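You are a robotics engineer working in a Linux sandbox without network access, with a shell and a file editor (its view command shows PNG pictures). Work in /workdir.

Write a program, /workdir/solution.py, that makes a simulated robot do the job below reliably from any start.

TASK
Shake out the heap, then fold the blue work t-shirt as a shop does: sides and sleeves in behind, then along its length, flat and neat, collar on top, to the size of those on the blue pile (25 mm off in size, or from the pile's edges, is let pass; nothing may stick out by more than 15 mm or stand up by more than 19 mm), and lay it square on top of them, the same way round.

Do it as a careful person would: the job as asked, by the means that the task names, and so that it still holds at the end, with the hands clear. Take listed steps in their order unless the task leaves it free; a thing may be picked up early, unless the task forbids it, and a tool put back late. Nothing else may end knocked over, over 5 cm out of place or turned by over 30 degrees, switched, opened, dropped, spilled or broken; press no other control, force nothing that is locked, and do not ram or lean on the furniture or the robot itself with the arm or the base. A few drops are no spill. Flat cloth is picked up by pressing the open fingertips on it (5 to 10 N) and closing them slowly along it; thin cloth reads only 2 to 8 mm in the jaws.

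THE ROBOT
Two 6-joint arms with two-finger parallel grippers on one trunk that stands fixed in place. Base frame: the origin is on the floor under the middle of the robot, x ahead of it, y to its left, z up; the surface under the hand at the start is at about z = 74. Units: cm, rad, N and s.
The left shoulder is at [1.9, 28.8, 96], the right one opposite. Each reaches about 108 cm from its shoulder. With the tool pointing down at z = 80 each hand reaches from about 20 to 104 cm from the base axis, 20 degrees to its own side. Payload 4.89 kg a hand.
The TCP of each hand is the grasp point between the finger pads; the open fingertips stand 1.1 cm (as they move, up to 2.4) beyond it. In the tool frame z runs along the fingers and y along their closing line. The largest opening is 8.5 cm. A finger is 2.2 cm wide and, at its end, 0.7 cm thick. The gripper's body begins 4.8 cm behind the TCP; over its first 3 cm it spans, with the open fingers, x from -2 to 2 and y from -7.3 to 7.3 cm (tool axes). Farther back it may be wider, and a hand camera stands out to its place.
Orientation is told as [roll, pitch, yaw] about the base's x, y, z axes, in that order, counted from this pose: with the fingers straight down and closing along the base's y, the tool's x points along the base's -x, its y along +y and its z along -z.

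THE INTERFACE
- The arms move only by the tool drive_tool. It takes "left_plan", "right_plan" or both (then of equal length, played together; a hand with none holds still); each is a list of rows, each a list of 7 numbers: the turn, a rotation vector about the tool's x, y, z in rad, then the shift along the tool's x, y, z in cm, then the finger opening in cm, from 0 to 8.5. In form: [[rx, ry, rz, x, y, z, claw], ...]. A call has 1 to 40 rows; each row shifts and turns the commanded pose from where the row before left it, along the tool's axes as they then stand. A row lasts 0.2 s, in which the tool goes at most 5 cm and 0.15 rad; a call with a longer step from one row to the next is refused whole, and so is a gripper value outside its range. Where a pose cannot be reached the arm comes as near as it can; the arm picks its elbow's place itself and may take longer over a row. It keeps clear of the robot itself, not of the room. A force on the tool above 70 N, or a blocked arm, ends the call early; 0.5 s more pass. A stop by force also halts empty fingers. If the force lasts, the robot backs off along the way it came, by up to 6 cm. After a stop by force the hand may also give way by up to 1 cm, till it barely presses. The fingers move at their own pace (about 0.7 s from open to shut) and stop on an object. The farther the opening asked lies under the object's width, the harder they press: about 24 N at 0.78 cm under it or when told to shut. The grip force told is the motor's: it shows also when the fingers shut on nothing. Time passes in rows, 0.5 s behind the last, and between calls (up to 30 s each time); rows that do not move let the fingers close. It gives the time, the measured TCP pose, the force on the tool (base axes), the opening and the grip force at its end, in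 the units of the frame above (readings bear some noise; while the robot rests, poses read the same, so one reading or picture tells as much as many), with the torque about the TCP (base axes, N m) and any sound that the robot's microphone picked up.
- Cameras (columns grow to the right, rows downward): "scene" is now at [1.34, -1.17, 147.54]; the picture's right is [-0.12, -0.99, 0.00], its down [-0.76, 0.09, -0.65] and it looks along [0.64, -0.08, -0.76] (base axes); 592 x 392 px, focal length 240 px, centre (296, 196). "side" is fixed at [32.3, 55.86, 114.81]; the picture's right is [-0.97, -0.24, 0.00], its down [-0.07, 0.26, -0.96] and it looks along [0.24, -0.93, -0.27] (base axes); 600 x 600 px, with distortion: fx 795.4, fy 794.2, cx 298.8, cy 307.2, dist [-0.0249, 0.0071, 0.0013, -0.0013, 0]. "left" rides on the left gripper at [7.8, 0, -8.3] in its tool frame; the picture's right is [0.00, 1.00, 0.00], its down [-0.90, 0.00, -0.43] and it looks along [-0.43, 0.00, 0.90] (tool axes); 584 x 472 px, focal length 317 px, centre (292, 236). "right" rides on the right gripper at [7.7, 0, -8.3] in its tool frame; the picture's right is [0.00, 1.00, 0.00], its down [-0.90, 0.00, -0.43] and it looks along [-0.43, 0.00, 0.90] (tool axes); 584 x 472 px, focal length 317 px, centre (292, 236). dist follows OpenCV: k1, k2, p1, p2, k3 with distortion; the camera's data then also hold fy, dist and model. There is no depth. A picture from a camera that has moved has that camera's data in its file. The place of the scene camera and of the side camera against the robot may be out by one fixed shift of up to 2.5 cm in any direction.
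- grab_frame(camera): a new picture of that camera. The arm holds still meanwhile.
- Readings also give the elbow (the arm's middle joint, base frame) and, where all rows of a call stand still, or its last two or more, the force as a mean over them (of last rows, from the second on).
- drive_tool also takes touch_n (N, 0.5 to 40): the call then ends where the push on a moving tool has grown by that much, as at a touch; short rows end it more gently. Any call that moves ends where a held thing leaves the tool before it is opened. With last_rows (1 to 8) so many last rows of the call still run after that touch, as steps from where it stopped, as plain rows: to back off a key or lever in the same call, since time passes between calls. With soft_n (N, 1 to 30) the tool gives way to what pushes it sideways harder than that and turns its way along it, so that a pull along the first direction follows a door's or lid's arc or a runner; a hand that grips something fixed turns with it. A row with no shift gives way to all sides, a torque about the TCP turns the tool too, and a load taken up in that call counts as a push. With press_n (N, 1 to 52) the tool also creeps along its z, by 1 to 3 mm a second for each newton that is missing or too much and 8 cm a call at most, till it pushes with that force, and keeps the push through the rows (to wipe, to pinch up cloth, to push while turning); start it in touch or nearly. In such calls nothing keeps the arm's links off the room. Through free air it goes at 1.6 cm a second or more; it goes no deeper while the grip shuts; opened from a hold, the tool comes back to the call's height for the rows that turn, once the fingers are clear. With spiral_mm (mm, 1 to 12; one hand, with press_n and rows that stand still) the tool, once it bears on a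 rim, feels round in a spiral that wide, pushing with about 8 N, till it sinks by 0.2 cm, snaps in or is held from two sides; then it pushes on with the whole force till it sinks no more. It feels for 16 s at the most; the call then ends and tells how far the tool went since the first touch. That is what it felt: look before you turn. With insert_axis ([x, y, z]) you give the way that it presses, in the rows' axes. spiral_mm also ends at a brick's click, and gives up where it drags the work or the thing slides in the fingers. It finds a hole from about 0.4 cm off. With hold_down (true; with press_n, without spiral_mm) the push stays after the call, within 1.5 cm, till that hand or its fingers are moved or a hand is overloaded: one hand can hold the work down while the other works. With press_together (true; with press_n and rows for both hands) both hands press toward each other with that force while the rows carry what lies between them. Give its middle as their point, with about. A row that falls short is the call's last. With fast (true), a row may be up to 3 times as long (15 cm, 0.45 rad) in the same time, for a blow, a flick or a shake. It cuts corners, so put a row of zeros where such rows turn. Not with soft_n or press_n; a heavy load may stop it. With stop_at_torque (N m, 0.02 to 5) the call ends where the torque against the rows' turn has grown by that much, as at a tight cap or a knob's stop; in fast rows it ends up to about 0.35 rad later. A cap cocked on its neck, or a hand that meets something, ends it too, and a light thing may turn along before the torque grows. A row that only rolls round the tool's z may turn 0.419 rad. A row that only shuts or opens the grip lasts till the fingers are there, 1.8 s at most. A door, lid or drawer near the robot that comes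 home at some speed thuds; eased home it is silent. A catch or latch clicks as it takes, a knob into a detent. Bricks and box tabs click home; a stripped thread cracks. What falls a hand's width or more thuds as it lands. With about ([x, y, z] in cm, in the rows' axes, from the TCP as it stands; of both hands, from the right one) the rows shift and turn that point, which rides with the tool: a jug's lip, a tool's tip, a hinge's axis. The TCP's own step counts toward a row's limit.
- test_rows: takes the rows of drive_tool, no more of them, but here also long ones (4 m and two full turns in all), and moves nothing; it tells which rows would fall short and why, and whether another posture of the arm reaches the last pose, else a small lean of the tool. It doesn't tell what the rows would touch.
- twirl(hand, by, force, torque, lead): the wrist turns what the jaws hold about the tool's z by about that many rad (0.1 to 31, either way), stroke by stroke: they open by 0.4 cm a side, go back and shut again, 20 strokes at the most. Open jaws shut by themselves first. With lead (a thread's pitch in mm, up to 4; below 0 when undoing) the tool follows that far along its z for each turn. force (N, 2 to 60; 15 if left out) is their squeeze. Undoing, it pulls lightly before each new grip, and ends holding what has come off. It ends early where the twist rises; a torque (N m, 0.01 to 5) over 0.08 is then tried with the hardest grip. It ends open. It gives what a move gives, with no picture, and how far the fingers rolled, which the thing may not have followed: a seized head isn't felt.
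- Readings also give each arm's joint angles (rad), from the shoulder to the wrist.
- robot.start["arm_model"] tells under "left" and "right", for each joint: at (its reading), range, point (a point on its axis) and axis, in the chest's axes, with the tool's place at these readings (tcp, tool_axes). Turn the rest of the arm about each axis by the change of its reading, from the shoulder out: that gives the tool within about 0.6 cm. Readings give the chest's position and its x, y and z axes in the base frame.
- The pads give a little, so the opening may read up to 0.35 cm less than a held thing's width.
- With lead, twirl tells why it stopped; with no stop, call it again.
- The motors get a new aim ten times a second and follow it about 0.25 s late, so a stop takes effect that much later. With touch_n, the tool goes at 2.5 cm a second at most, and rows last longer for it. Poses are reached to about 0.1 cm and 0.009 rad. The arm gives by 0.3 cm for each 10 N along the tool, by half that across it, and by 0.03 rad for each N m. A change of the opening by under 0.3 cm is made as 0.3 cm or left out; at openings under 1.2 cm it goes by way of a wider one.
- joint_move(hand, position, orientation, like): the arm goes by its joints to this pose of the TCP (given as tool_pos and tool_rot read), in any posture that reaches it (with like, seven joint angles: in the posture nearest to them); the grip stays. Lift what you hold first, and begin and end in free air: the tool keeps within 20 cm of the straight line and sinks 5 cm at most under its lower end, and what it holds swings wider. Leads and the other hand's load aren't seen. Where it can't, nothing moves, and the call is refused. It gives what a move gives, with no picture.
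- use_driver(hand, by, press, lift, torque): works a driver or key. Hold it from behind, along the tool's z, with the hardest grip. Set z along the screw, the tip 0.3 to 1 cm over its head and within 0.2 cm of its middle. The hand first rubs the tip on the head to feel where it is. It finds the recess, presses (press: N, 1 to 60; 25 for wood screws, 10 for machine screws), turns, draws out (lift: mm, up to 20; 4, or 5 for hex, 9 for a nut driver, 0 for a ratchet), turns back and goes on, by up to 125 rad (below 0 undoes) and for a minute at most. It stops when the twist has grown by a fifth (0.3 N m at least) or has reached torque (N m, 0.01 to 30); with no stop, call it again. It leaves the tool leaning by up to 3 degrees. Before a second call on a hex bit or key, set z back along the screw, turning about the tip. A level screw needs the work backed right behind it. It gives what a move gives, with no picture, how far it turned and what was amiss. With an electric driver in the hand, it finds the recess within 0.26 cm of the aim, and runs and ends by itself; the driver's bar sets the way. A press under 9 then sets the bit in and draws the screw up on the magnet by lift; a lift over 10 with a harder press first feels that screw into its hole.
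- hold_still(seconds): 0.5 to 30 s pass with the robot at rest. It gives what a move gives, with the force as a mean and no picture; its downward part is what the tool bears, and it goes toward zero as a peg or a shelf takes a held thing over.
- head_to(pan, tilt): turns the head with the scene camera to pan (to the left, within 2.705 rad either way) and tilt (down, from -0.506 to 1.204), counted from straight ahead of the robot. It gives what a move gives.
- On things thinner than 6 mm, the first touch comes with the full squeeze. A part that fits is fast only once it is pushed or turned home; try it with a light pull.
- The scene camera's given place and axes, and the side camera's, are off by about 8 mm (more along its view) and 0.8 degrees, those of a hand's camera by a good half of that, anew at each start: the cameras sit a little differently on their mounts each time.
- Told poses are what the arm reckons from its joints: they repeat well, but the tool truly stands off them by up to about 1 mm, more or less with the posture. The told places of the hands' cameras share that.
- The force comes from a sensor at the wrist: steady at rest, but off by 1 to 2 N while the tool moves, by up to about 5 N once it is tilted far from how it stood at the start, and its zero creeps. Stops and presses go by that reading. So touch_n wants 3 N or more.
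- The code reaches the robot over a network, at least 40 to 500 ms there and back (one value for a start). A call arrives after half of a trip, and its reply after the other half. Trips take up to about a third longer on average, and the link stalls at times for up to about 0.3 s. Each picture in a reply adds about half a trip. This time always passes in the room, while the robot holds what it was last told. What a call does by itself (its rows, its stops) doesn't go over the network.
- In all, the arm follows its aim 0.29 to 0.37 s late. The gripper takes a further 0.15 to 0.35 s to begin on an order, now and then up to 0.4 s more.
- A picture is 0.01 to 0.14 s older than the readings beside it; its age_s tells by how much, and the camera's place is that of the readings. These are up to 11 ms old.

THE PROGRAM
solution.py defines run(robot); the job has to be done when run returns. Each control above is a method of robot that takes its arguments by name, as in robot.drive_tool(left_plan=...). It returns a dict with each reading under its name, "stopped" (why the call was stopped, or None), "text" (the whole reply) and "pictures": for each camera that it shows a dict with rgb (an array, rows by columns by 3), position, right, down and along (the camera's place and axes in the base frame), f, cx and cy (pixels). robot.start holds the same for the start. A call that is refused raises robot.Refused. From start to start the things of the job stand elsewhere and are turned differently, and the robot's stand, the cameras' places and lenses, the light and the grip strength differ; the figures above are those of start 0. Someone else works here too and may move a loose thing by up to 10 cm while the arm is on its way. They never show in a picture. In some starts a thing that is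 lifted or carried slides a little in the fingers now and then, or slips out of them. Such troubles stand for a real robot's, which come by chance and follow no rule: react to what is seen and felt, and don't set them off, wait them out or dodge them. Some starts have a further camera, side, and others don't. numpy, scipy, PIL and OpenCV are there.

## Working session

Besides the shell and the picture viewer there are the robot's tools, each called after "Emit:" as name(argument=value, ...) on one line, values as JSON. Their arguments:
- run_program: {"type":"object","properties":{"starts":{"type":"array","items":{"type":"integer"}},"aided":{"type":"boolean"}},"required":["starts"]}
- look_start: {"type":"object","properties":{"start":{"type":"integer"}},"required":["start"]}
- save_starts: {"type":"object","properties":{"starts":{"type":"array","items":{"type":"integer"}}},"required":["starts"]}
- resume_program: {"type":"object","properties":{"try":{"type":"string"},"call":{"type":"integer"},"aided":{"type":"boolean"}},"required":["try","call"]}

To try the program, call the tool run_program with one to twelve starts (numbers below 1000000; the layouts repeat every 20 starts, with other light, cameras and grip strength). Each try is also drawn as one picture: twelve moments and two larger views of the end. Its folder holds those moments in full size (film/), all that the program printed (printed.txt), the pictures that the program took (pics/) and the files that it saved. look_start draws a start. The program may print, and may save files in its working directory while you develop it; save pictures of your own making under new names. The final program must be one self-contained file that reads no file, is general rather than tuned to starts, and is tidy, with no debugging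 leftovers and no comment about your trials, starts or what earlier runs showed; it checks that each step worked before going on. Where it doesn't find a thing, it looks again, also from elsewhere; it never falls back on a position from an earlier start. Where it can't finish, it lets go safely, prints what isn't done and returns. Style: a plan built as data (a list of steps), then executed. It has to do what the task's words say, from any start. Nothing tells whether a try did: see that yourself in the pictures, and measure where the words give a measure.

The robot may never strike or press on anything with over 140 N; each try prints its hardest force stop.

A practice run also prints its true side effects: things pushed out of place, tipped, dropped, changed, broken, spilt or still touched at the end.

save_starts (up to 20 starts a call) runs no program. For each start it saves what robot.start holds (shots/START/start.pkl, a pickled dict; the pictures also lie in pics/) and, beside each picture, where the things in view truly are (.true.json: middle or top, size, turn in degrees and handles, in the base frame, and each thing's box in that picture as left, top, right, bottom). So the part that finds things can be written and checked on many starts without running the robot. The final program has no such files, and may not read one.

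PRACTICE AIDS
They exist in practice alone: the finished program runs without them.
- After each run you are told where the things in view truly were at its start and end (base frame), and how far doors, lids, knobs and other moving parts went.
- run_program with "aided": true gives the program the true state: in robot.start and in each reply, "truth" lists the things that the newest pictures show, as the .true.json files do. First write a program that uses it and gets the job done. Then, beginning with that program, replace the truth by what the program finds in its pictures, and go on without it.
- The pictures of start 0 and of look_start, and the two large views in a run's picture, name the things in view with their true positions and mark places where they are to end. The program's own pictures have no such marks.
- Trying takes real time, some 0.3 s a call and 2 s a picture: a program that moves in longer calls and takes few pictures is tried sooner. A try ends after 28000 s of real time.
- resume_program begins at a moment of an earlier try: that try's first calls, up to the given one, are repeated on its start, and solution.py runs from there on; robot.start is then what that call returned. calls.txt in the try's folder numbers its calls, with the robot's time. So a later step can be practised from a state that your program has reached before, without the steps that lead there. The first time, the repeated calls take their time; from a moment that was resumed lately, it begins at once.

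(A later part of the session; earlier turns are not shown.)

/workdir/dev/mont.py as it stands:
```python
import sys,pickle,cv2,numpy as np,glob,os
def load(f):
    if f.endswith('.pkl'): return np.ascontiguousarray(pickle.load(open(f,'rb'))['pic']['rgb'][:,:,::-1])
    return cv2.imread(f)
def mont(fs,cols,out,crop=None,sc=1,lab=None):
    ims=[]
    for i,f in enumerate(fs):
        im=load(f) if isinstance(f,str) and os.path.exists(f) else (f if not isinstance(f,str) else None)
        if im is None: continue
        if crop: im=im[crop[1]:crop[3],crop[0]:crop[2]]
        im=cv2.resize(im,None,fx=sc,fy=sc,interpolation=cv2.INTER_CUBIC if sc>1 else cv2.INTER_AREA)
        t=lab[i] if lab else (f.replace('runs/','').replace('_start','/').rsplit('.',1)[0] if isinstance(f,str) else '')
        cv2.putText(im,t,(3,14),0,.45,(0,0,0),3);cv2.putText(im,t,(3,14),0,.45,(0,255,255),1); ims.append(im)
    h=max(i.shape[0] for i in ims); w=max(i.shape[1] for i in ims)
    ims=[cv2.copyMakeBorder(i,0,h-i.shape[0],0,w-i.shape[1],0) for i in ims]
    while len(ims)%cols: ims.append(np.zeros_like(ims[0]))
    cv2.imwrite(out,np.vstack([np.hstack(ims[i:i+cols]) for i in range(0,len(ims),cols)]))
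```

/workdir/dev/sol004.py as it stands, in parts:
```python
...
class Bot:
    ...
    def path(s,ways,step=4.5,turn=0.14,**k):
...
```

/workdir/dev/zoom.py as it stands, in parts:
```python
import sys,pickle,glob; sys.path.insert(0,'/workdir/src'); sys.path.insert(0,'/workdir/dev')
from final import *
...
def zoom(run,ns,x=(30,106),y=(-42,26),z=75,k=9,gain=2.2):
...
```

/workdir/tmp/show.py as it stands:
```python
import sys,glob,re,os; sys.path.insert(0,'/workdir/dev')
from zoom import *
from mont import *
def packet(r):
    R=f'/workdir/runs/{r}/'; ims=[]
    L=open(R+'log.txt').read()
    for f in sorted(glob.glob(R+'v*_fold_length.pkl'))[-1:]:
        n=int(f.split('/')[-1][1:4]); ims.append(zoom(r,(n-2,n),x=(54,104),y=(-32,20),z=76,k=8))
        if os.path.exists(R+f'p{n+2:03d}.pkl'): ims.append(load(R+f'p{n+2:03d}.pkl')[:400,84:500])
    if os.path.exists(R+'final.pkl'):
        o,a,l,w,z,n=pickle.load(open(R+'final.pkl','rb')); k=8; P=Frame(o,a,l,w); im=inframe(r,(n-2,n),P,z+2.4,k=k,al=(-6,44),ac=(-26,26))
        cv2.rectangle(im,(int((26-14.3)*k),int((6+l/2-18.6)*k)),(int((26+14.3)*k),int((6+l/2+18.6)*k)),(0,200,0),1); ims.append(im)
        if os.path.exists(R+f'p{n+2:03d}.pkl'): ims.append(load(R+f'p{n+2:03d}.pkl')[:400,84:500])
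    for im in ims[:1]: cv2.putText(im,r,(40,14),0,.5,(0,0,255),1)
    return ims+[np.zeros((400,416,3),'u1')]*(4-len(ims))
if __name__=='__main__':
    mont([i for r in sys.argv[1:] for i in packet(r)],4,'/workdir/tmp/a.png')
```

```bash
cd /workdir; python tmp/show.py 021_start13 021_start15 021_start0 021_start2
```

```text
(no output)
```

View /workdir/tmp/a.png

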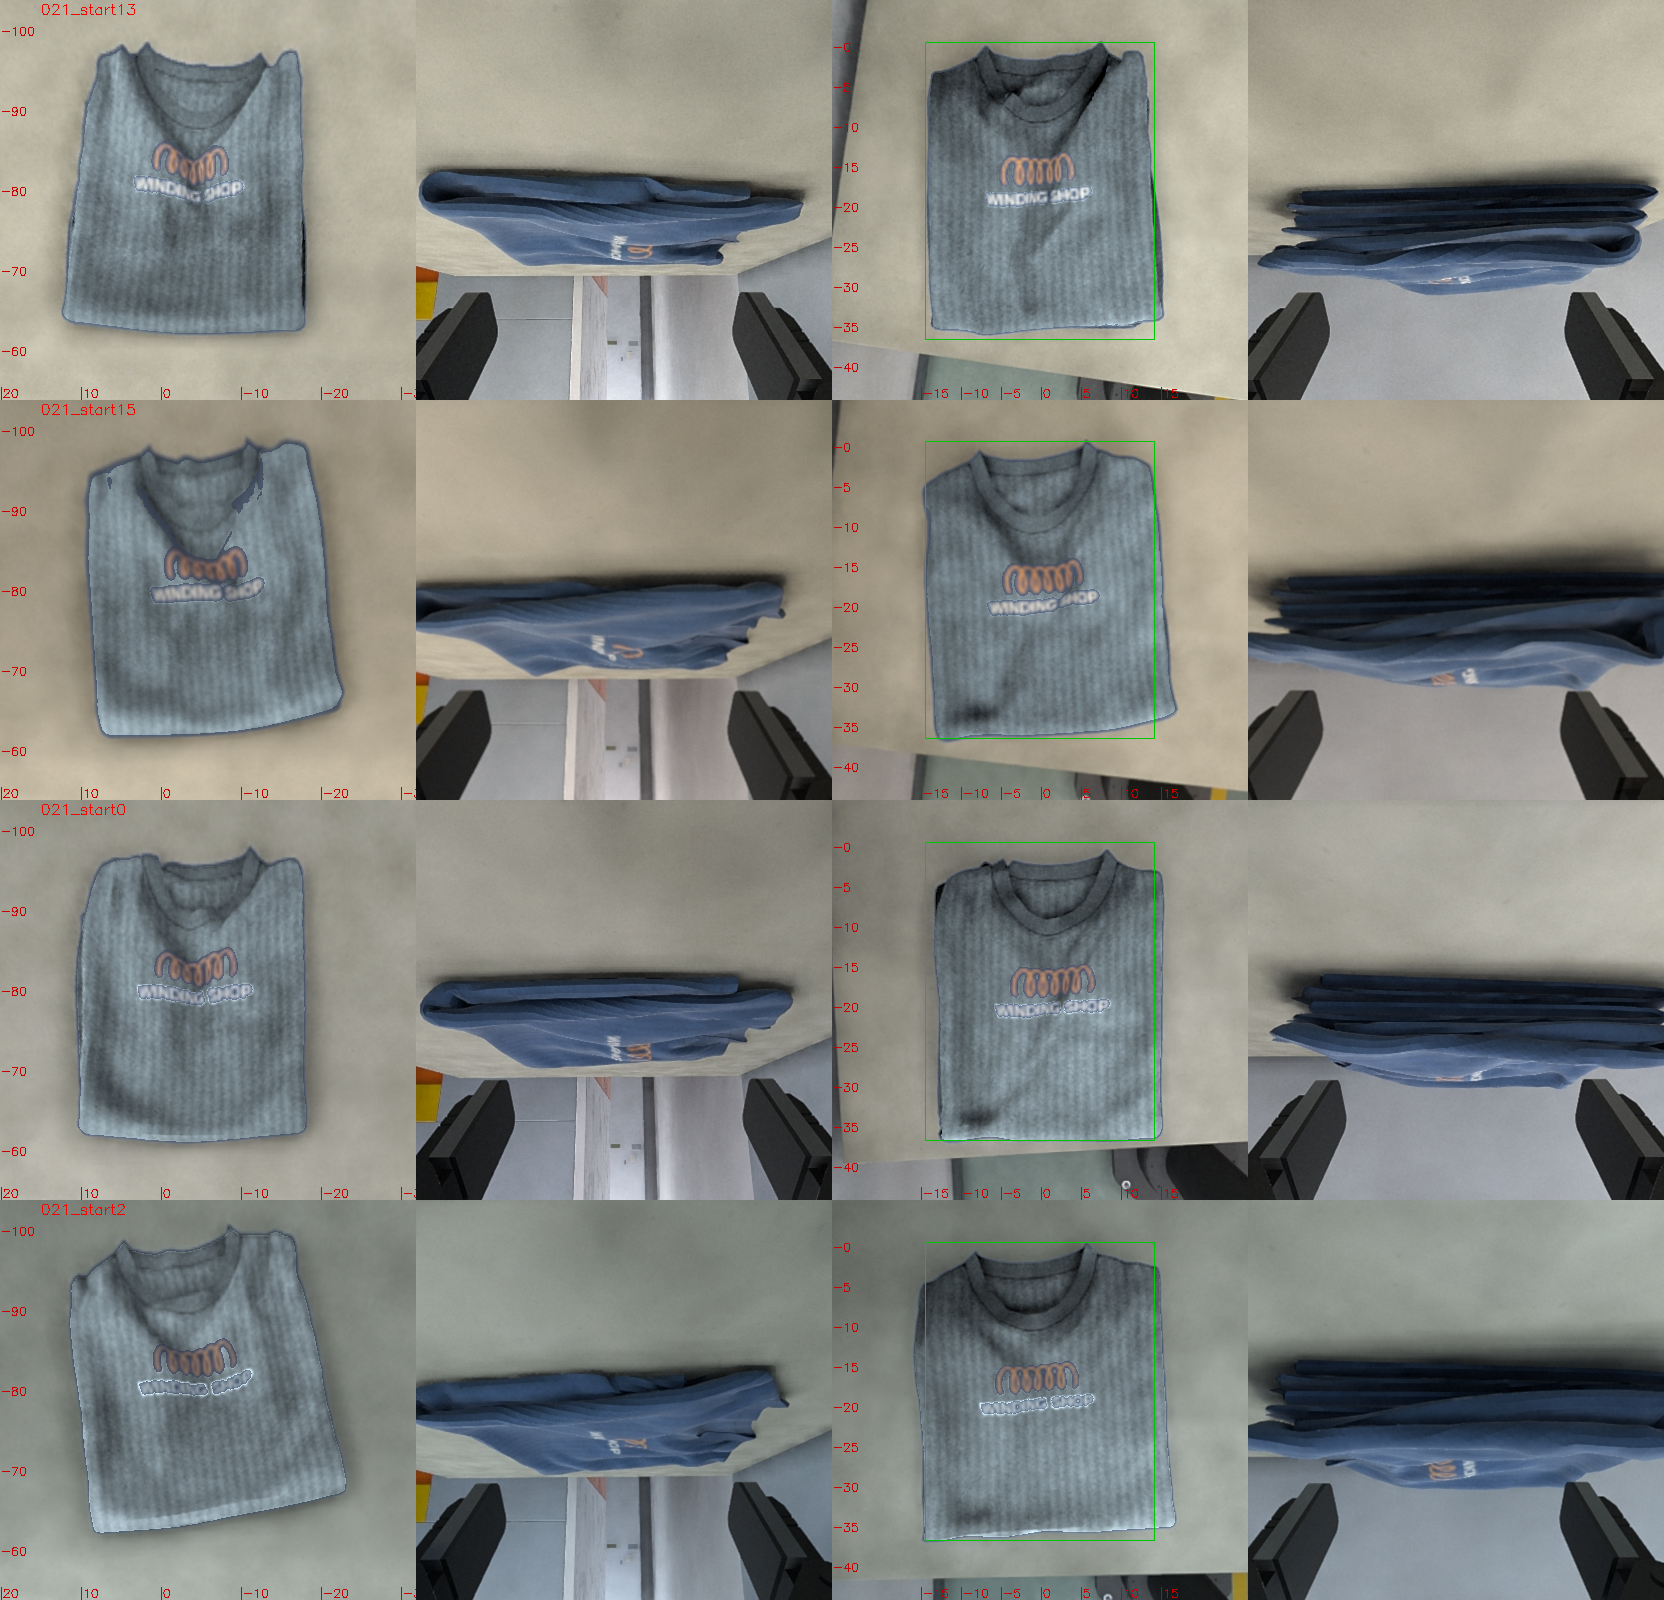

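```bash
cd /workdir; cat > tmp/stage.py <<'EOF'
import sys,glob,re,os; sys.path.insert(0,'/workdir/dev')
from zoom import *
from mont import *
def stage(r,tag,k=5,x=(28,108),y=(-48,28),z=74.6,which=0):
    fs=sorted(glob.glob(f'/workdir/runs/{r}/v*_{tag}.pkl'))
    if len(fs)<=max(which,0): return np.zeros((int((x[1]-x[0])*k),int((y[1]-y[0])*k),3),'u1')
    n=int(fs[which].split('/')[-1][1:4]); im=zoom(r,(n-2,n),x=x,y=y,z=z,k=k); cv2.putText(im,f'{r[9:]} {tag} {n}',(40,14),0,.5,(0,0,255),1); return im
if __name__=='__main__':
    b=sys.argv[1]; ks=eval(sys.argv[2]); tags=sys.argv[3].split(','); kw=eval(sys.argv[5]) if len(sys.argv)>5 else {}
    mont([stage(f'{b}_start{k}',t,**kw) for k in ks for t in tags],int(sys.argv[4]),'/workdir/tmp/a.png')
EOF
python tmp/stage.py 021 "[12,13,14,15,16,17,18,19,0,2,6,9]" lay_face_down 4 "dict(k=5.4)"; cp tmp/a.png tmp/b.png;  python tmp/stage.py 021 "[12,13,14,15,16,18,19,0,2,9]" fold_right 5 "dict(k=7,y=(-32,15))"
```

```text
(no output)
```

View /workdir/tmp/b.png

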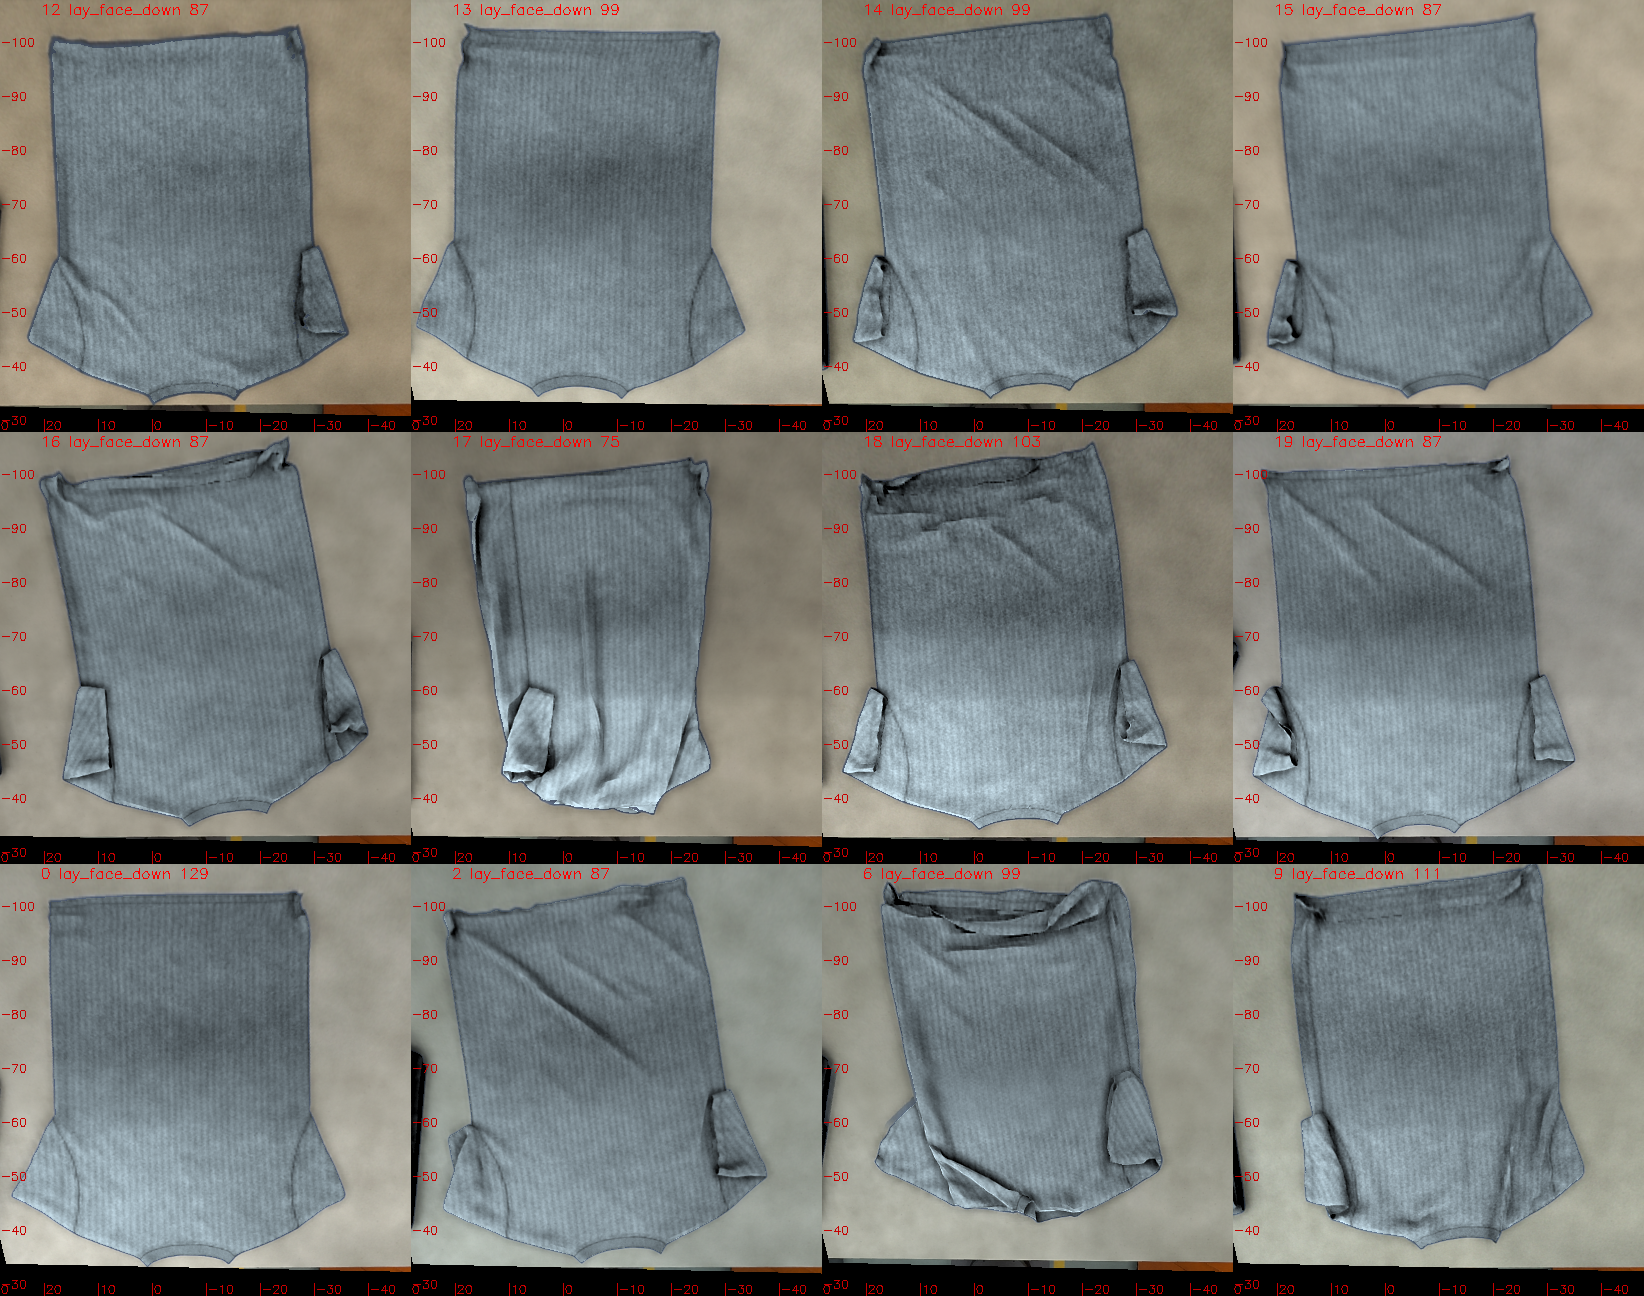

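View /workdir/tmp/a.png

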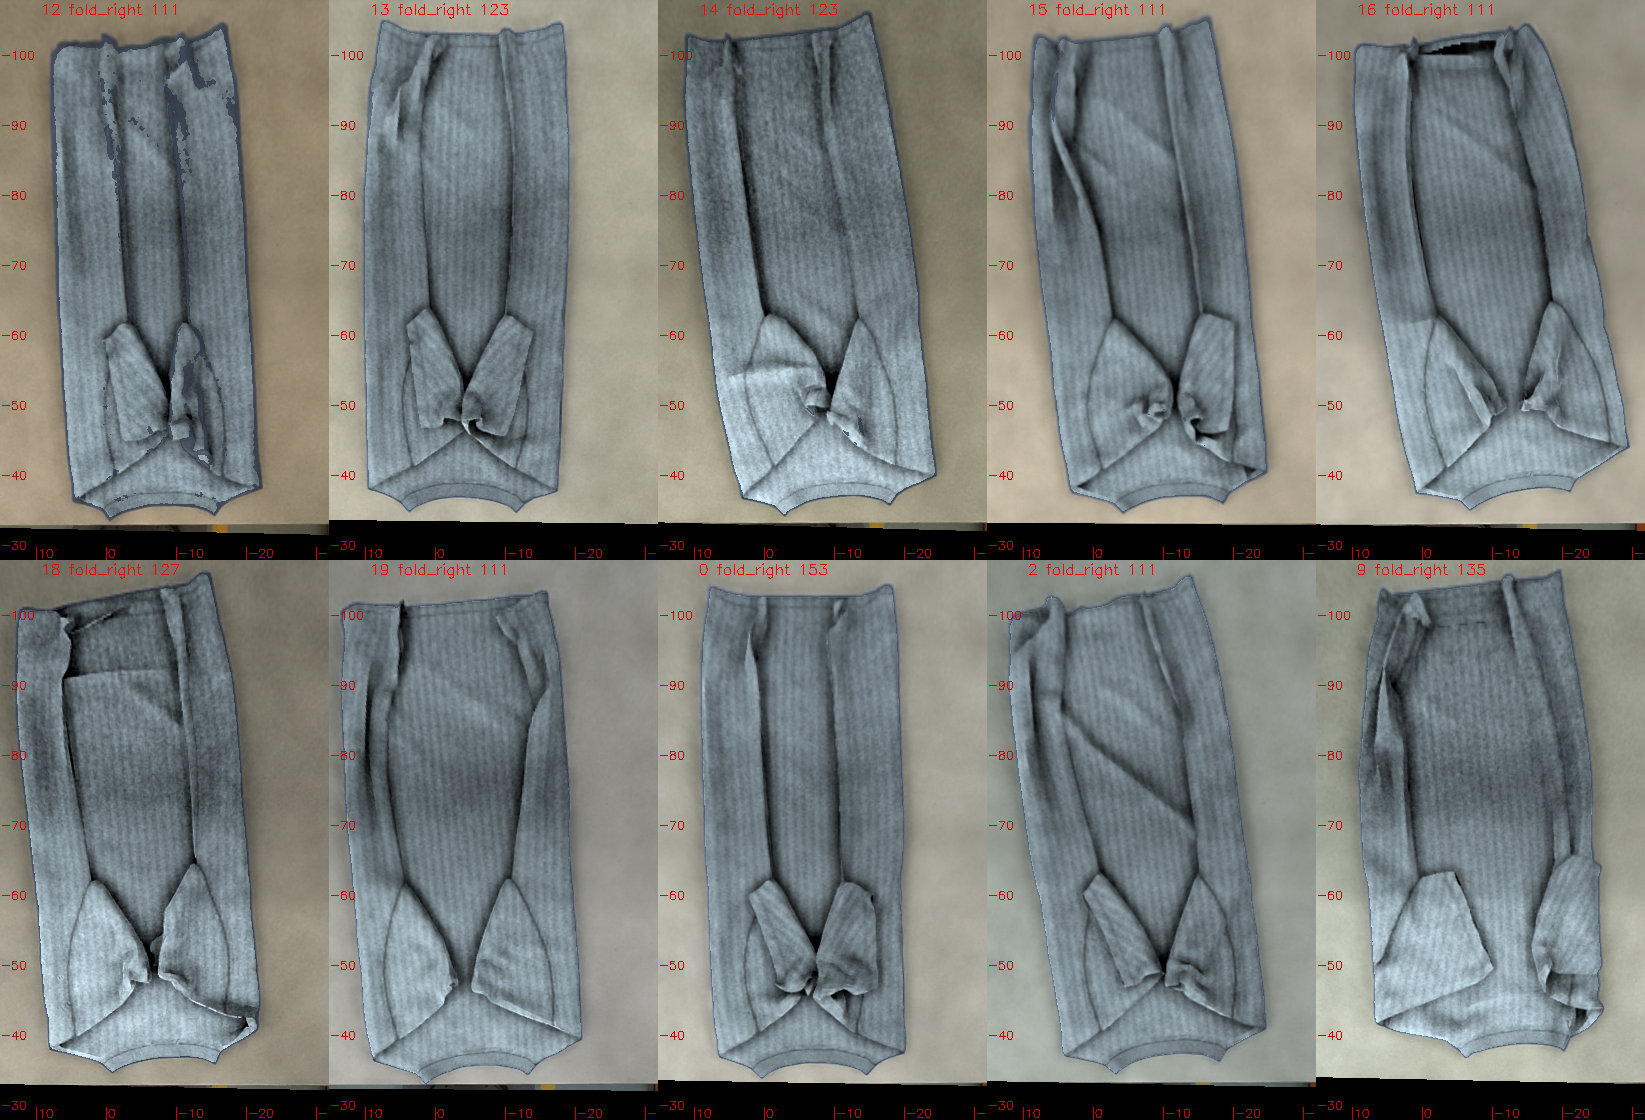

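```bash
cd /workdir && cat src/a_head.py && cat src/b_see.py
```

```text
"""Shakes out a heaped t-shirt, folds it to the size of the pile beside it and lays it on that pile.

Lengths are in cm and angles in rad, in the robot's base frame. On a shirt, "along" counts from the
collar's points toward the hem and "across" from the middle line.
"""
from dataclasses import dataclass
from functools import partial
from itertools import combinations
from typing import Callable

import cv2
import numpy as np
from numpy.lib.stride_tricks import sliding_window_view
from scipy import ndimage, optimize
from scipy.spatial.transform import Rotation

HANDS = ('left', 'right')
SIDE = {'left': 1, 'right': -1}
OTHER = {'left': 'right', 'right': 'left'}
BENCH_Z = 74.0
BENCH_X = (33.0, 108.0)
BENCH_Y = (-54.0, 70.0)
FINGERTIP = 2.4                                 # beyond the TCP, with the jaws shut
EMPTY = 0.12                                    # shut jaws that read less hold nothing


class Setback(Exception):
    """A step has not come off; the message says what was seen or felt."""


def expect(condition, otherwise):
    if not condition:
        raise Setback(otherwise)


def size(v):
    return np.linalg.norm(v, axis=-1)


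def unit(v):
    return np.asarray(v, float) / max(size(v), 1e-9)


def heading(angle):
    return np.array([np.cos(angle), np.sin(angle)])


def angle_of(v):
    return float(np.arctan2(v[1], v[0]))


def left_of(v):
    return np.array([-v[1], v[0]])


def nearest_angle(angle, middle, period=2 * np.pi):
    """The angle, give or take whole periods, that is nearest to middle."""
    return (angle - middle + period / 2) % period - period / 2 + middle


@dataclass
class Frame:
    """A place and a direction on the bench, with the length and width of what lies there."""
    origin: np.ndarray
    angle: float
    length: float = 0.0
    width: float = 0.0

    @property
    def axes(self):
        return np.array([heading(self.angle), left_of(heading(self.angle))])

    @property
    def middle(self):
        return self.at(self.length / 2)

    def at(self, along, across=0.0):
        return self.origin + np.array([along, across]) @ self.axes

    def local(self, points):
        return (points - self.origin) @ self.axes.T

    def covers(self, points, margin=0.0):
        offsets = np.abs(self.local(points) - [self.length / 2, 0])
        return (offsets < np.array([self.length, self.width]) / 2 + margin).all(-1)


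# ---------------------------------------------------------------- moving

DOWN = np.diag([-1.0, 1.0, -1.0])


def tool_axes(yaw, lean):
    """Tool axes for fingers turned by yaw, then tipped toward the horizontal vector lean."""
    return (Rotation.from_rotvec([lean[1], -lean[0], 0]) * Rotation.from_rotvec([0, 0, yaw])).as_matrix() @ DOWN


def arm_base(hand):
    return np.array([6.0, 42.0 * SIDE[hand]])


def arm_plane(hand, point, lean=(0, 0)):
    """The direction of the upright plane that an arm bends in, and how far out in it the wrist is."""
    wrist = np.asarray(point[:2]) - 24.2 * np.sin(size(lean)) * unit(lean) - arm_base(hand)
    aside = np.arcsin(min(13.3 / size(wrist), 1))
    return angle_of(wrist) + SIDE[hand] * aside, size(wrist) * np.cos(aside)


def stretch(hand, point, lean):
    """The distance from shoulder to wrist that a tool pose asks of an arm (81.7 cm is a straight arm)."""
    tilt = size(lean)
    direction, radius = arm_plane(hand, point, lean)
    tipped = np.arctan2(np.sin(tilt) * unit(lean) @ heading(direction), np.cos(tilt))
    return np.hypot(radius - 10 * np.cos(tipped), point[2] - 96 + 24.2 * np.cos(tilt) - 10 * np.sin(tipped))


def lean_for(hand, point, wish=(0, 0)):
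    """The lean nearest to wish that has a point in reach and keeps the wrist off the trunk and the walls."""
    out = np.asarray(point[:2]) - arm_base(hand)
    lean = np.array(wish, float)
    lean -= unit(out) * max(lean @ unit(out) - np.arcsin(np.clip((size(out) - 34) / 24.2, 0, 1)), 0)
    aside = point[1] * SIDE[hand] - (49 if hand == 'left' else 38)
    lean[1] = SIDE[hand] * max(lean[1] * SIDE[hand], min(aside / 22, 0.8))
    if stretch(hand, point, lean) <= 78.5:
        return lean
    leans = np.linspace(lean, unit(out) * 1.2, 41)
    return leans[np.argmin([max(stretch(hand, point, each), 78.5) for each in leans])]


def middle_yaw(hand, point, lean):
    """The yaw at which an arm's last joint is in the middle of its range."""
    tipped = Rotation.from_rotvec([lean[1], -lean[0], 0])
    normal = np.r_[left_of(heading(arm_plane(hand, point, lean)[0])), 0]
    return angle_of(np.cross(tipped.inv().apply(normal), [0, 0, 1]))


def within_reach(hand, point):
    """The point, drawn toward the arm's base as far as it must be."""
    out = np.r_[unit(np.asarray(point[:2]) - arm_base(hand)), 0]
    for _ in range(3):
        point = point - out * max(stretch(hand, point, lean_for(hand, point)) - 80.8, 0)
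    return point


def room_for(points):
    """How much room is left with each hand at its point on the bench; below 0 if they cannot both get there."""
    lines = []
    for h in HANDS:
        lean = lean_for(h, [*points[h], BENCH_Z + 3])
        lines.append(np.linspace(arm_base(h), points[h] - 24.2 * np.sin(size(lean)) * unit(lean), 25))
    apart = size(lines[0][:, None] - lines[1][None]).min()
    return min(apart - 17, *(107 - size(points[h] - arm_base(h)) for h in HANDS))


def to(point=None, yaw=None, lean=None, claw=None, by=None):
    """One hand's aim. What is left out stays; at a new point the tool stands upright if it can."""
    return dict(point=point, yaw=yaw, lean=lean, claw=claw, by=by)


def to_tips(lean):
    """The way from the TCP to the shut fingertips."""
    return FINGERTIP * tool_axes(0, lean)[:, 2]


def tips_at(point, z, lean=(0, 0), **aim):
    """The aim that puts the shut fingertips at a point."""
    return to(np.r_[point, z] - to_tips(lean), lean=lean, **aim)


def parked(hand):
    return to([38, 46 if hand == 'left' else -38, 132], 0, claw=4)


def each(hands=HANDS, **aim):
    return {h: to(**aim) for h in hands}


class Arms:
    """Turns lists of waypoints into drive_tool rows. A waypoint is a dict: hand -> to(...), and
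    optionally 'step' (cm a row) and 'rows' (at least so many)."""

    def __init__(self, robot):
        self.robot, self.reading = robot, robot.start
        self.half_turn = {h: 0.0 for h in HANDS}
        self.mount_error = {h: np.zeros(6) for h in HANDS}
        self._take_stock()

    def _take_stock(self):
        """Takes the jaws' aim and the wrists' winding from the readings, as after a call that was cut short."""
        self.claw = {h: 0.0 if self.width(h) < 1.2 else min(self.width(h), 8.5) for h in HANDS}
        self.yaw = {h: middle_yaw(h, self.place(h), self.lean(h)) for h in HANDS}

    def call(self, control, **arguments):
        reply = getattr(self.robot, control)(**arguments)
        if 'left_tool_pos' in reply:
            self.reading = reply
        return reply

    def picture(self, camera):
        return self.call('grab_frame', camera=camera)['pictures'][camera]

    def place(self, hand):
        return np.array(self.reading[hand + '_tool_pos'], float)

    def axes(self, hand):
        return Rotation.from_euler('xyz', self.reading[hand + '_tool_rot']).as_matrix() @ DOWN

    def tip(self, hand):
        return self.place(hand) + FINGERTIP * self.axes(hand)[:, 2]

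    def width(self, hand):
        return self.reading[hand + '_grip_width']

    def holds(self, hand):
        return self.claw[hand] == 0 and self.width(hand) > EMPTY

    def span(self):
        return size(self.place('left') - self.place('right'))

    def lean(self, hand):
        fingers = self.axes(hand)[:, 2]
        return unit(fingers[:2]) * np.arccos(np.clip(-fingers[2], -1, 1))

    def state(self, hand):
        """x, y, z, yaw, lean x, lean y, claw."""
        lean = self.lean(hand)
        upright = Rotation.from_rotvec([-lean[1], lean[0], 0]).as_matrix() @ self.axes(hand)
        return np.r_[self.place(hand), nearest_angle(angle_of(-upright[:2, 0]), self.yaw[hand]), lean, self.claw[hand]]

    def abreast(self, middle, z, span, angle=0.0, spin=np.pi / 2, inward=0.0, **way):
        """A waypoint for both hands, side by side across angle, with the fingers tipped inward. What they
        pinch trails behind them at spin 0, hangs at a quarter turn and lies ahead of them at a half turn."""
        line = Frame(np.asarray(middle, float), angle)
        return {**way, **{h: tips_at(line.at(0, SIDE[h] * span / 2), z - FINGERTIP, -SIDE[h] * inward * line.axes[1],
                                     yaw=angle - SIDE[h] * spin + self.half_turn[h]) for h in HANDS}}

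    @staticmethod
    def _aim(hand, state, aim):
        state = state.copy()
        if aim['point'] is not None:
            state[:3], state[4:6] = aim['point'], 0
        if aim['by'] is not None:
            state[:3] += aim['by']
        for key, where in (('yaw', 3), ('lean', slice(4, 6)), ('claw', 6)):
            if aim[key] is not None:
                state[where] = aim[key]
        if aim['point'] is not None or (aim['by'] is not None and size(aim['by']) > 1):
            wish, tips = state[4:6].copy(), state[:3] + to_tips(state[4:6])
            for _ in range(3):                  # a lean that has to change turns about the fingertips
                state[:3] = within_reach(hand, tips - to_tips(state[4:6]))
                state[4:6] = lean_for(hand, state[:3], wish)
            middle = middle_yaw(hand, state[:3], state[4:6])
            state[3] = np.clip(state[3], middle - 2.95, middle + 2.95)
        return state

    def _rows(self, hand, track):
        point, axes, rows = self.place(hand), self.axes(hand), []
        for state in track:
            new = tool_axes(state[3], state[4:6])
            row = np.r_[Rotation.from_matrix(axes.T @ new).as_rotvec(), axes.T @ (state[:3] - point), state[6]]
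            rows.append(row.tolist())
            point, axes = state[:3], new
        self.yaw[hand], self.claw[hand] = track[-1][3], float(track[-1][6])
        return rows

    def withdrawn(self, hands=HANDS):
        """Waypoints that draw the hands out from under the shelf and park them."""
        return [{h: to(by=[min(68 - self.place(h)[0], 0), 0, 2]) for h in hands}, {h: parked(h) for h in hands}]

    def move(self, waypoints, ease=1, **options):
        """Plays the waypoints, in fast rows unless options are given. Each change of speed is spread over
        ease rows, so that what hangs does not swing. Returns whether a touch ended it."""
        step, turn = (4.0, 0.12) if options else (11.0, 0.33)
        hands = [h for h in HANDS if any(h in way for way in waypoints)]
        now = {h: self.state(h) for h in hands}
        track = {h: [now[h]] * (ease - 1) for h in hands}
        for way in waypoints:
            aim = {h: self._aim(h, now[h], way.get(h, to())) for h in hands}
            changes = np.array([aim[h] - now[h] for h in hands])
            count = max(way.get('rows', 1), *size(changes[:, :3]) / way.get('step', step), *size(changes[:, 3:6]) / turn)
            for h in hands:
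                states = np.linspace(now[h], aim[h], int(np.ceil(count - 1e-6)) + 1)[1:]
                states[:, 6] = aim[h][6]
                track[h] += list(states)
            now = aim
        track = {h: sliding_window_view(track[h] + [now[h]] * (ease - 1), ease, axis=0).mean(-1) for h in hands}
        for first in range(0, len(track[hands[0]]), 40):
            part = {h: track[h][first:first + 40] for h in hands}
            plans = {h + '_plan': self._rows(h, part[h]) for h in hands}
            stopped = self.call('drive_tool', **plans, **(options or dict(fast=True)))['stopped']
            if stopped and 'touch_n' in options:
                return True
            if stopped or not (options or all(size(self.place(h) - part[h][-1][:3]) < 4 for h in hands)):
                self._take_stock()
                raise Setback(stopped or 'a hand has fallen short of its aim')
        return False


# ---------------------------------------------------------------- seeing

PIXELS = 4.0                                    # of the plan view, per cm
CORNER = np.array([16.0, -64.0])                # base x, y of the plan view's first pixel
GRID = CORNER + np.stack(np.indices((392, 568)), -1) / PIXELS
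NEAR_BENCH = (GRID > [BENCH_X[0] - 4, BENCH_Y[0] - 1]).all(-1) & (GRID < [BENCH_X[1] + 1, BENCH_Y[1]]).all(-1)
RIB_PITCH = 1.24
NECKLINE = np.array([(2.4, 0), (2.0, 4.0), (0.2, 7.9), (1.8, 9.7), (6.8, 21.0)])    # along, across


def project(picture, points):
    """The columns and rows at which a picture shows points in space."""
    rays = points - picture['position']
    scale = picture['f'] / np.maximum(rays @ picture['along'], 1e-3)
    return np.array([picture['cx'] + scale * (rays @ picture['right']), picture['cy'] + scale * (rays @ picture['down'])])


def resample(pictures, points):
    """What the pictures show at a grid of points in space, blended, and where any of them shows it."""
    total, weights = np.zeros(points.shape), np.zeros(points.shape[:2])
    for picture in pictures:
        u, v = project(picture, points)
        rgb = np.ascontiguousarray(picture['rgb'])
        margin = np.min([u, rgb.shape[1] - 1 - u, v, picture.get('last_row', rgb.shape[0] - 1) - v], 0)
        weight = np.clip(margin / 25, 0, 1) ** 2
        total += weight[..., None] * cv2.remap(rgb, u.astype('f'), v.astype('f'), cv2.INTER_LINEAR)
        weights += weight
    return (total / np.maximum(weights, 1e-9)[..., None]).astype('f'), weights > 0


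def plan_view(pictures, z):
    return resample(pictures, np.dstack([GRID, np.full(GRID.shape[:2], z)]))


def remounted(picture, error):
    """The picture with its camera shifted and turned along its own right, down and along axes."""
    axes = np.array([picture['right'], picture['down'], picture['along']]).T
    right, down, along = (axes @ Rotation.from_rotvec(error[3:6]).as_matrix()).T
    return {**picture, 'position': picture['position'] + axes @ error[:3], 'right': right, 'down': down, 'along': along}


def camera_aim(camera_point, tilt, yaw=0.0):
    """The aim that puts a hand's camera at a point, looking down and by tilt ahead."""
    lean = heading(yaw) * (tilt - 0.444)
    return to(np.asarray(camera_point) - tool_axes(yaw, lean) @ [7.8, 0, -8.3], yaw, lean, 8.5)


def hand_picture(arms, hand):
    """A hand camera's picture, marked to be used only above the fingertips."""
    picture = remounted(arms.picture(hand), arms.mount_error[hand])
    picture['last_row'] = picture['cy'] + 0.12 * picture['f']
    return picture


def look_down(arms, over, tilts=(0.19, 0.72)):
    """Pictures from the left hand's camera, high over a point, with the right hand out of the way."""
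    pictures = []
    for tilt in tilts:
        arms.move([dict(left=camera_aim([*over, 126], tilt), right=parked('right'))])
        pictures.append(hand_picture(arms, 'left'))
    return pictures


def blue(view):
    red, green, blue_ = cv2.GaussianBlur(view, (0, 0), 0.8).transpose(2, 0, 1)
    return ((blue_ - red) / (blue_ + red + 12) > 0.17) & (green < 150)


def patches(mask):
    """A mask's separate patches with their holes filled, the largest first."""
    labels, count = ndimage.label(ndimage.binary_opening(mask, iterations=2))
    areas = np.bincount(labels.ravel(), minlength=count + 1)[1:]
    return [ndimage.binary_fill_holes(labels == 1 + k) for k in np.argsort(-areas)[:4] if areas[k] > 40 * PIXELS ** 2]


def depth_in(mask):
    """How many pixels inside a mask's outline each pixel lies; below 0 outside."""
    return ndimage.distance_transform_edt(mask) - ndimage.distance_transform_edt(~mask)


def area(mask):
    return mask.sum() / PIXELS ** 2


def polygon(mask, tolerance):
    """The corners of a mask's outline, counter-clockwise."""
    contours, _ = cv2.findContours(mask.astype('u1'), cv2.RETR_EXTERNAL, cv2.CHAIN_APPROX_NONE)
    corners = CORNER + cv2.approxPolyDP(max(contours, key=len), tolerance * PIXELS, True)[:, 0, ::-1] / PIXELS
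    return corners if cv2.contourArea(corners.astype('f'), True) > 0 else corners[::-1]


def box_round(mask, angle=0.0, trim=0.6):
    """The snuggest rectangle round a mask, but for stray bits, lying roughly along angle."""
    points, boxes = GRID[mask][::3], []
    for turn in angle + np.radians(np.arange(-40, 40, 0.5)):
        box = Frame(np.zeros(2), turn)
        low, high = np.percentile(box.local(points), [trim, 100 - trim], axis=0)
        length, width = (high - low) / (1 - trim / 50)
        boxes.append(Frame(box.at(*(low + high) / 2 - [length / 2, 0]), turn, length, width))
    return min(boxes, key=lambda box: box.length * box.width)


def fit_neck(mask, guess, half_width, turn):
    """Fits the line of collar and shoulders to a mask's outline. Returns its frame and mean misfit."""
    across = np.arange(-half_width, half_width + 0.1, 0.5)
    line = np.c_[np.interp(np.abs(across), NECKLINE[:, 1], NECKLINE[:, 0]), across]
    inside = depth_in(mask) / PIXELS

    def frame(shift):
        return Frame(guess.at(*shift[:2]), guess.angle + turn * shift[2])

    def misfit(shift):
        neck = frame(shift)
        return ndimage.map_coordinates(inside, ((neck.origin + line @ neck.axes - CORNER) * PIXELS).T, order=1)

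    fits = [optimize.least_squares(misfit, [0, shift, 0], loss='soft_l1', f_scale=0.4, diff_step=1e-3, max_nfev=25)
            for shift in (-6, -3, 0.1, 3, 6)]
    best = min(fits, key=lambda fit: fit.cost)
    return frame(best.x), np.abs(best.fun).mean()


def collar_frame(mask, angle):
    """The frame of a shirt whose sides are folded in, from the collar along roughly angle; the collar's misfit."""
    box = box_round(mask, angle)
    neck, misfit = fit_neck(mask, Frame(box.at(-2), box.angle), box.width / 2 - 2, turn=0)
    start = box.local(neck.origin)[0]
    return Frame(box.at(start), box.angle, box.length - start, box.width), misfit


def print_spot(view, mask):
    """The middle of the orange print within a mask, if it shows there."""
    warm = np.clip((view[..., 0] - view[..., 2]) / (view.sum(2) + 30) + 0.03, 0, None) * mask
    return (GRID * warm[..., None]).sum((0, 1)) / warm.sum() if warm.sum() > 5 else None


def rib_directions(view, mask):
    """The knit's ribs run from collar to hem. Gives their direction, doubled, as a complex number up to 1."""
    def smooth(image, cm):
        return cv2.GaussianBlur(image.astype('f'), (0, 0), cm * PIXELS)

    inner = ndimage.binary_erosion(mask & blue(view), iterations=2)
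    grey = np.log(view.sum(2) + 30)
    grey = np.clip(grey - smooth(grey * inner, 0.6) / (smooth(inner, 0.6) + 1e-3), -0.03, 0.03) * inner
    places, total, weights = np.stack(np.indices(mask.shape), -1) / PIXELS, 0, 1e-30
    for angle in np.radians(np.arange(0, 180, 10)):
        phase = (places @ left_of(heading(angle))).astype('f') * (2 * np.pi / RIB_PITCH)
        weight = (smooth(grey * np.cos(phase), 1.5) ** 2 + smooth(grey * np.sin(phase), 1.5) ** 2).astype(float) ** 2
        total, weights = total + weight * np.exp(2j * angle), weights + weight
    return total / weights * inner


def bite_at(mask, corner, depth=1.4):
    """Where to pinch a corner of the cloth."""
    cloth = GRID[mask]
    near = cloth[size(cloth - corner) < size(cloth - corner).min() + 6]
    close = near[size(near - corner) < size(near - corner).min() + 2.5]
    tip = close[np.argmax(close @ (corner - near.mean(0)))]
    return tip + depth * unit(near[size(near - tip) < 4].mean(0) - tip)


def corner_pairs(view, mask, just_held):
    """Pairs of outline corners, best first, by how likely they are the hem's ends or the two sleeves:
    sharp corners on a line across the ribs, best of all with a straight edge of the hem's length between."""
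    cloth, ribs = GRID[mask], rib_directions(view, mask)[mask]
    corners = polygon(mask, 1.3)
    sharpness = [1 - (size(cloth - corner) < 6).sum() / (np.pi * (6 * PIXELS) ** 2 / 2) for corner in corners]
    pairs = []
    for i, j in combinations([k for k, sharp in enumerate(sharpness) if sharp > 0.22], 2):
        ends = corners[[i, j]]
        length = size(ends[1] - ends[0])
        chord = Frame(ends[0], angle_of(ends[1] - ends[0]), length, 12)
        band = chord.covers(cloth)
        if length < 30 or band.sum() < 3 * length * PIXELS ** 2:
            continue
        crossing = -(ribs[band] * np.exp(-2j * chord.angle)).real.sum() / max(np.count_nonzero(ribs[band]), 1)
        bulge = min(np.abs(chord.local(part)[:, 1]).max() for part in (corners[i:j + 1], np.r_[corners[j:], corners[:i + 1]]))
        hem = (crossing > 0.35) * np.clip(2 - bulge / 3, 0, 1) * np.clip(1.3 - abs(length - 47) / 12, 0, 1)
        again = just_held is not None and size(ends[:, None] - just_held[None]).min(1).max() < 12
        pairs.append((crossing + hem + min(sharpness[i], 0.5) + min(sharpness[j], 0.5) + length / 200 - 1.5 * again, ends))
    return sorted(pairs, key=lambda pair: -pair[0])


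def edge(frame, mask, along, side):
    """How far out from the middle line the cloth reaches, on one side."""
    local = frame.local(GRID[mask])
    across = np.sort(side * local[np.abs(local[:, 0] - along) < 1, 1])
    return across[-4] if len(across) > 8 else 0.0


def far_end(frame, mask, across, half_width=1.5):
    """How far along the cloth reaches, in one lane."""
    local = frame.local(GRID[mask])
    along = np.sort(local[np.abs(local[:, 1] - across) < half_width, 0])
    return along[-int(4 * half_width)] if len(along) > 8 * half_width else 0.0
```

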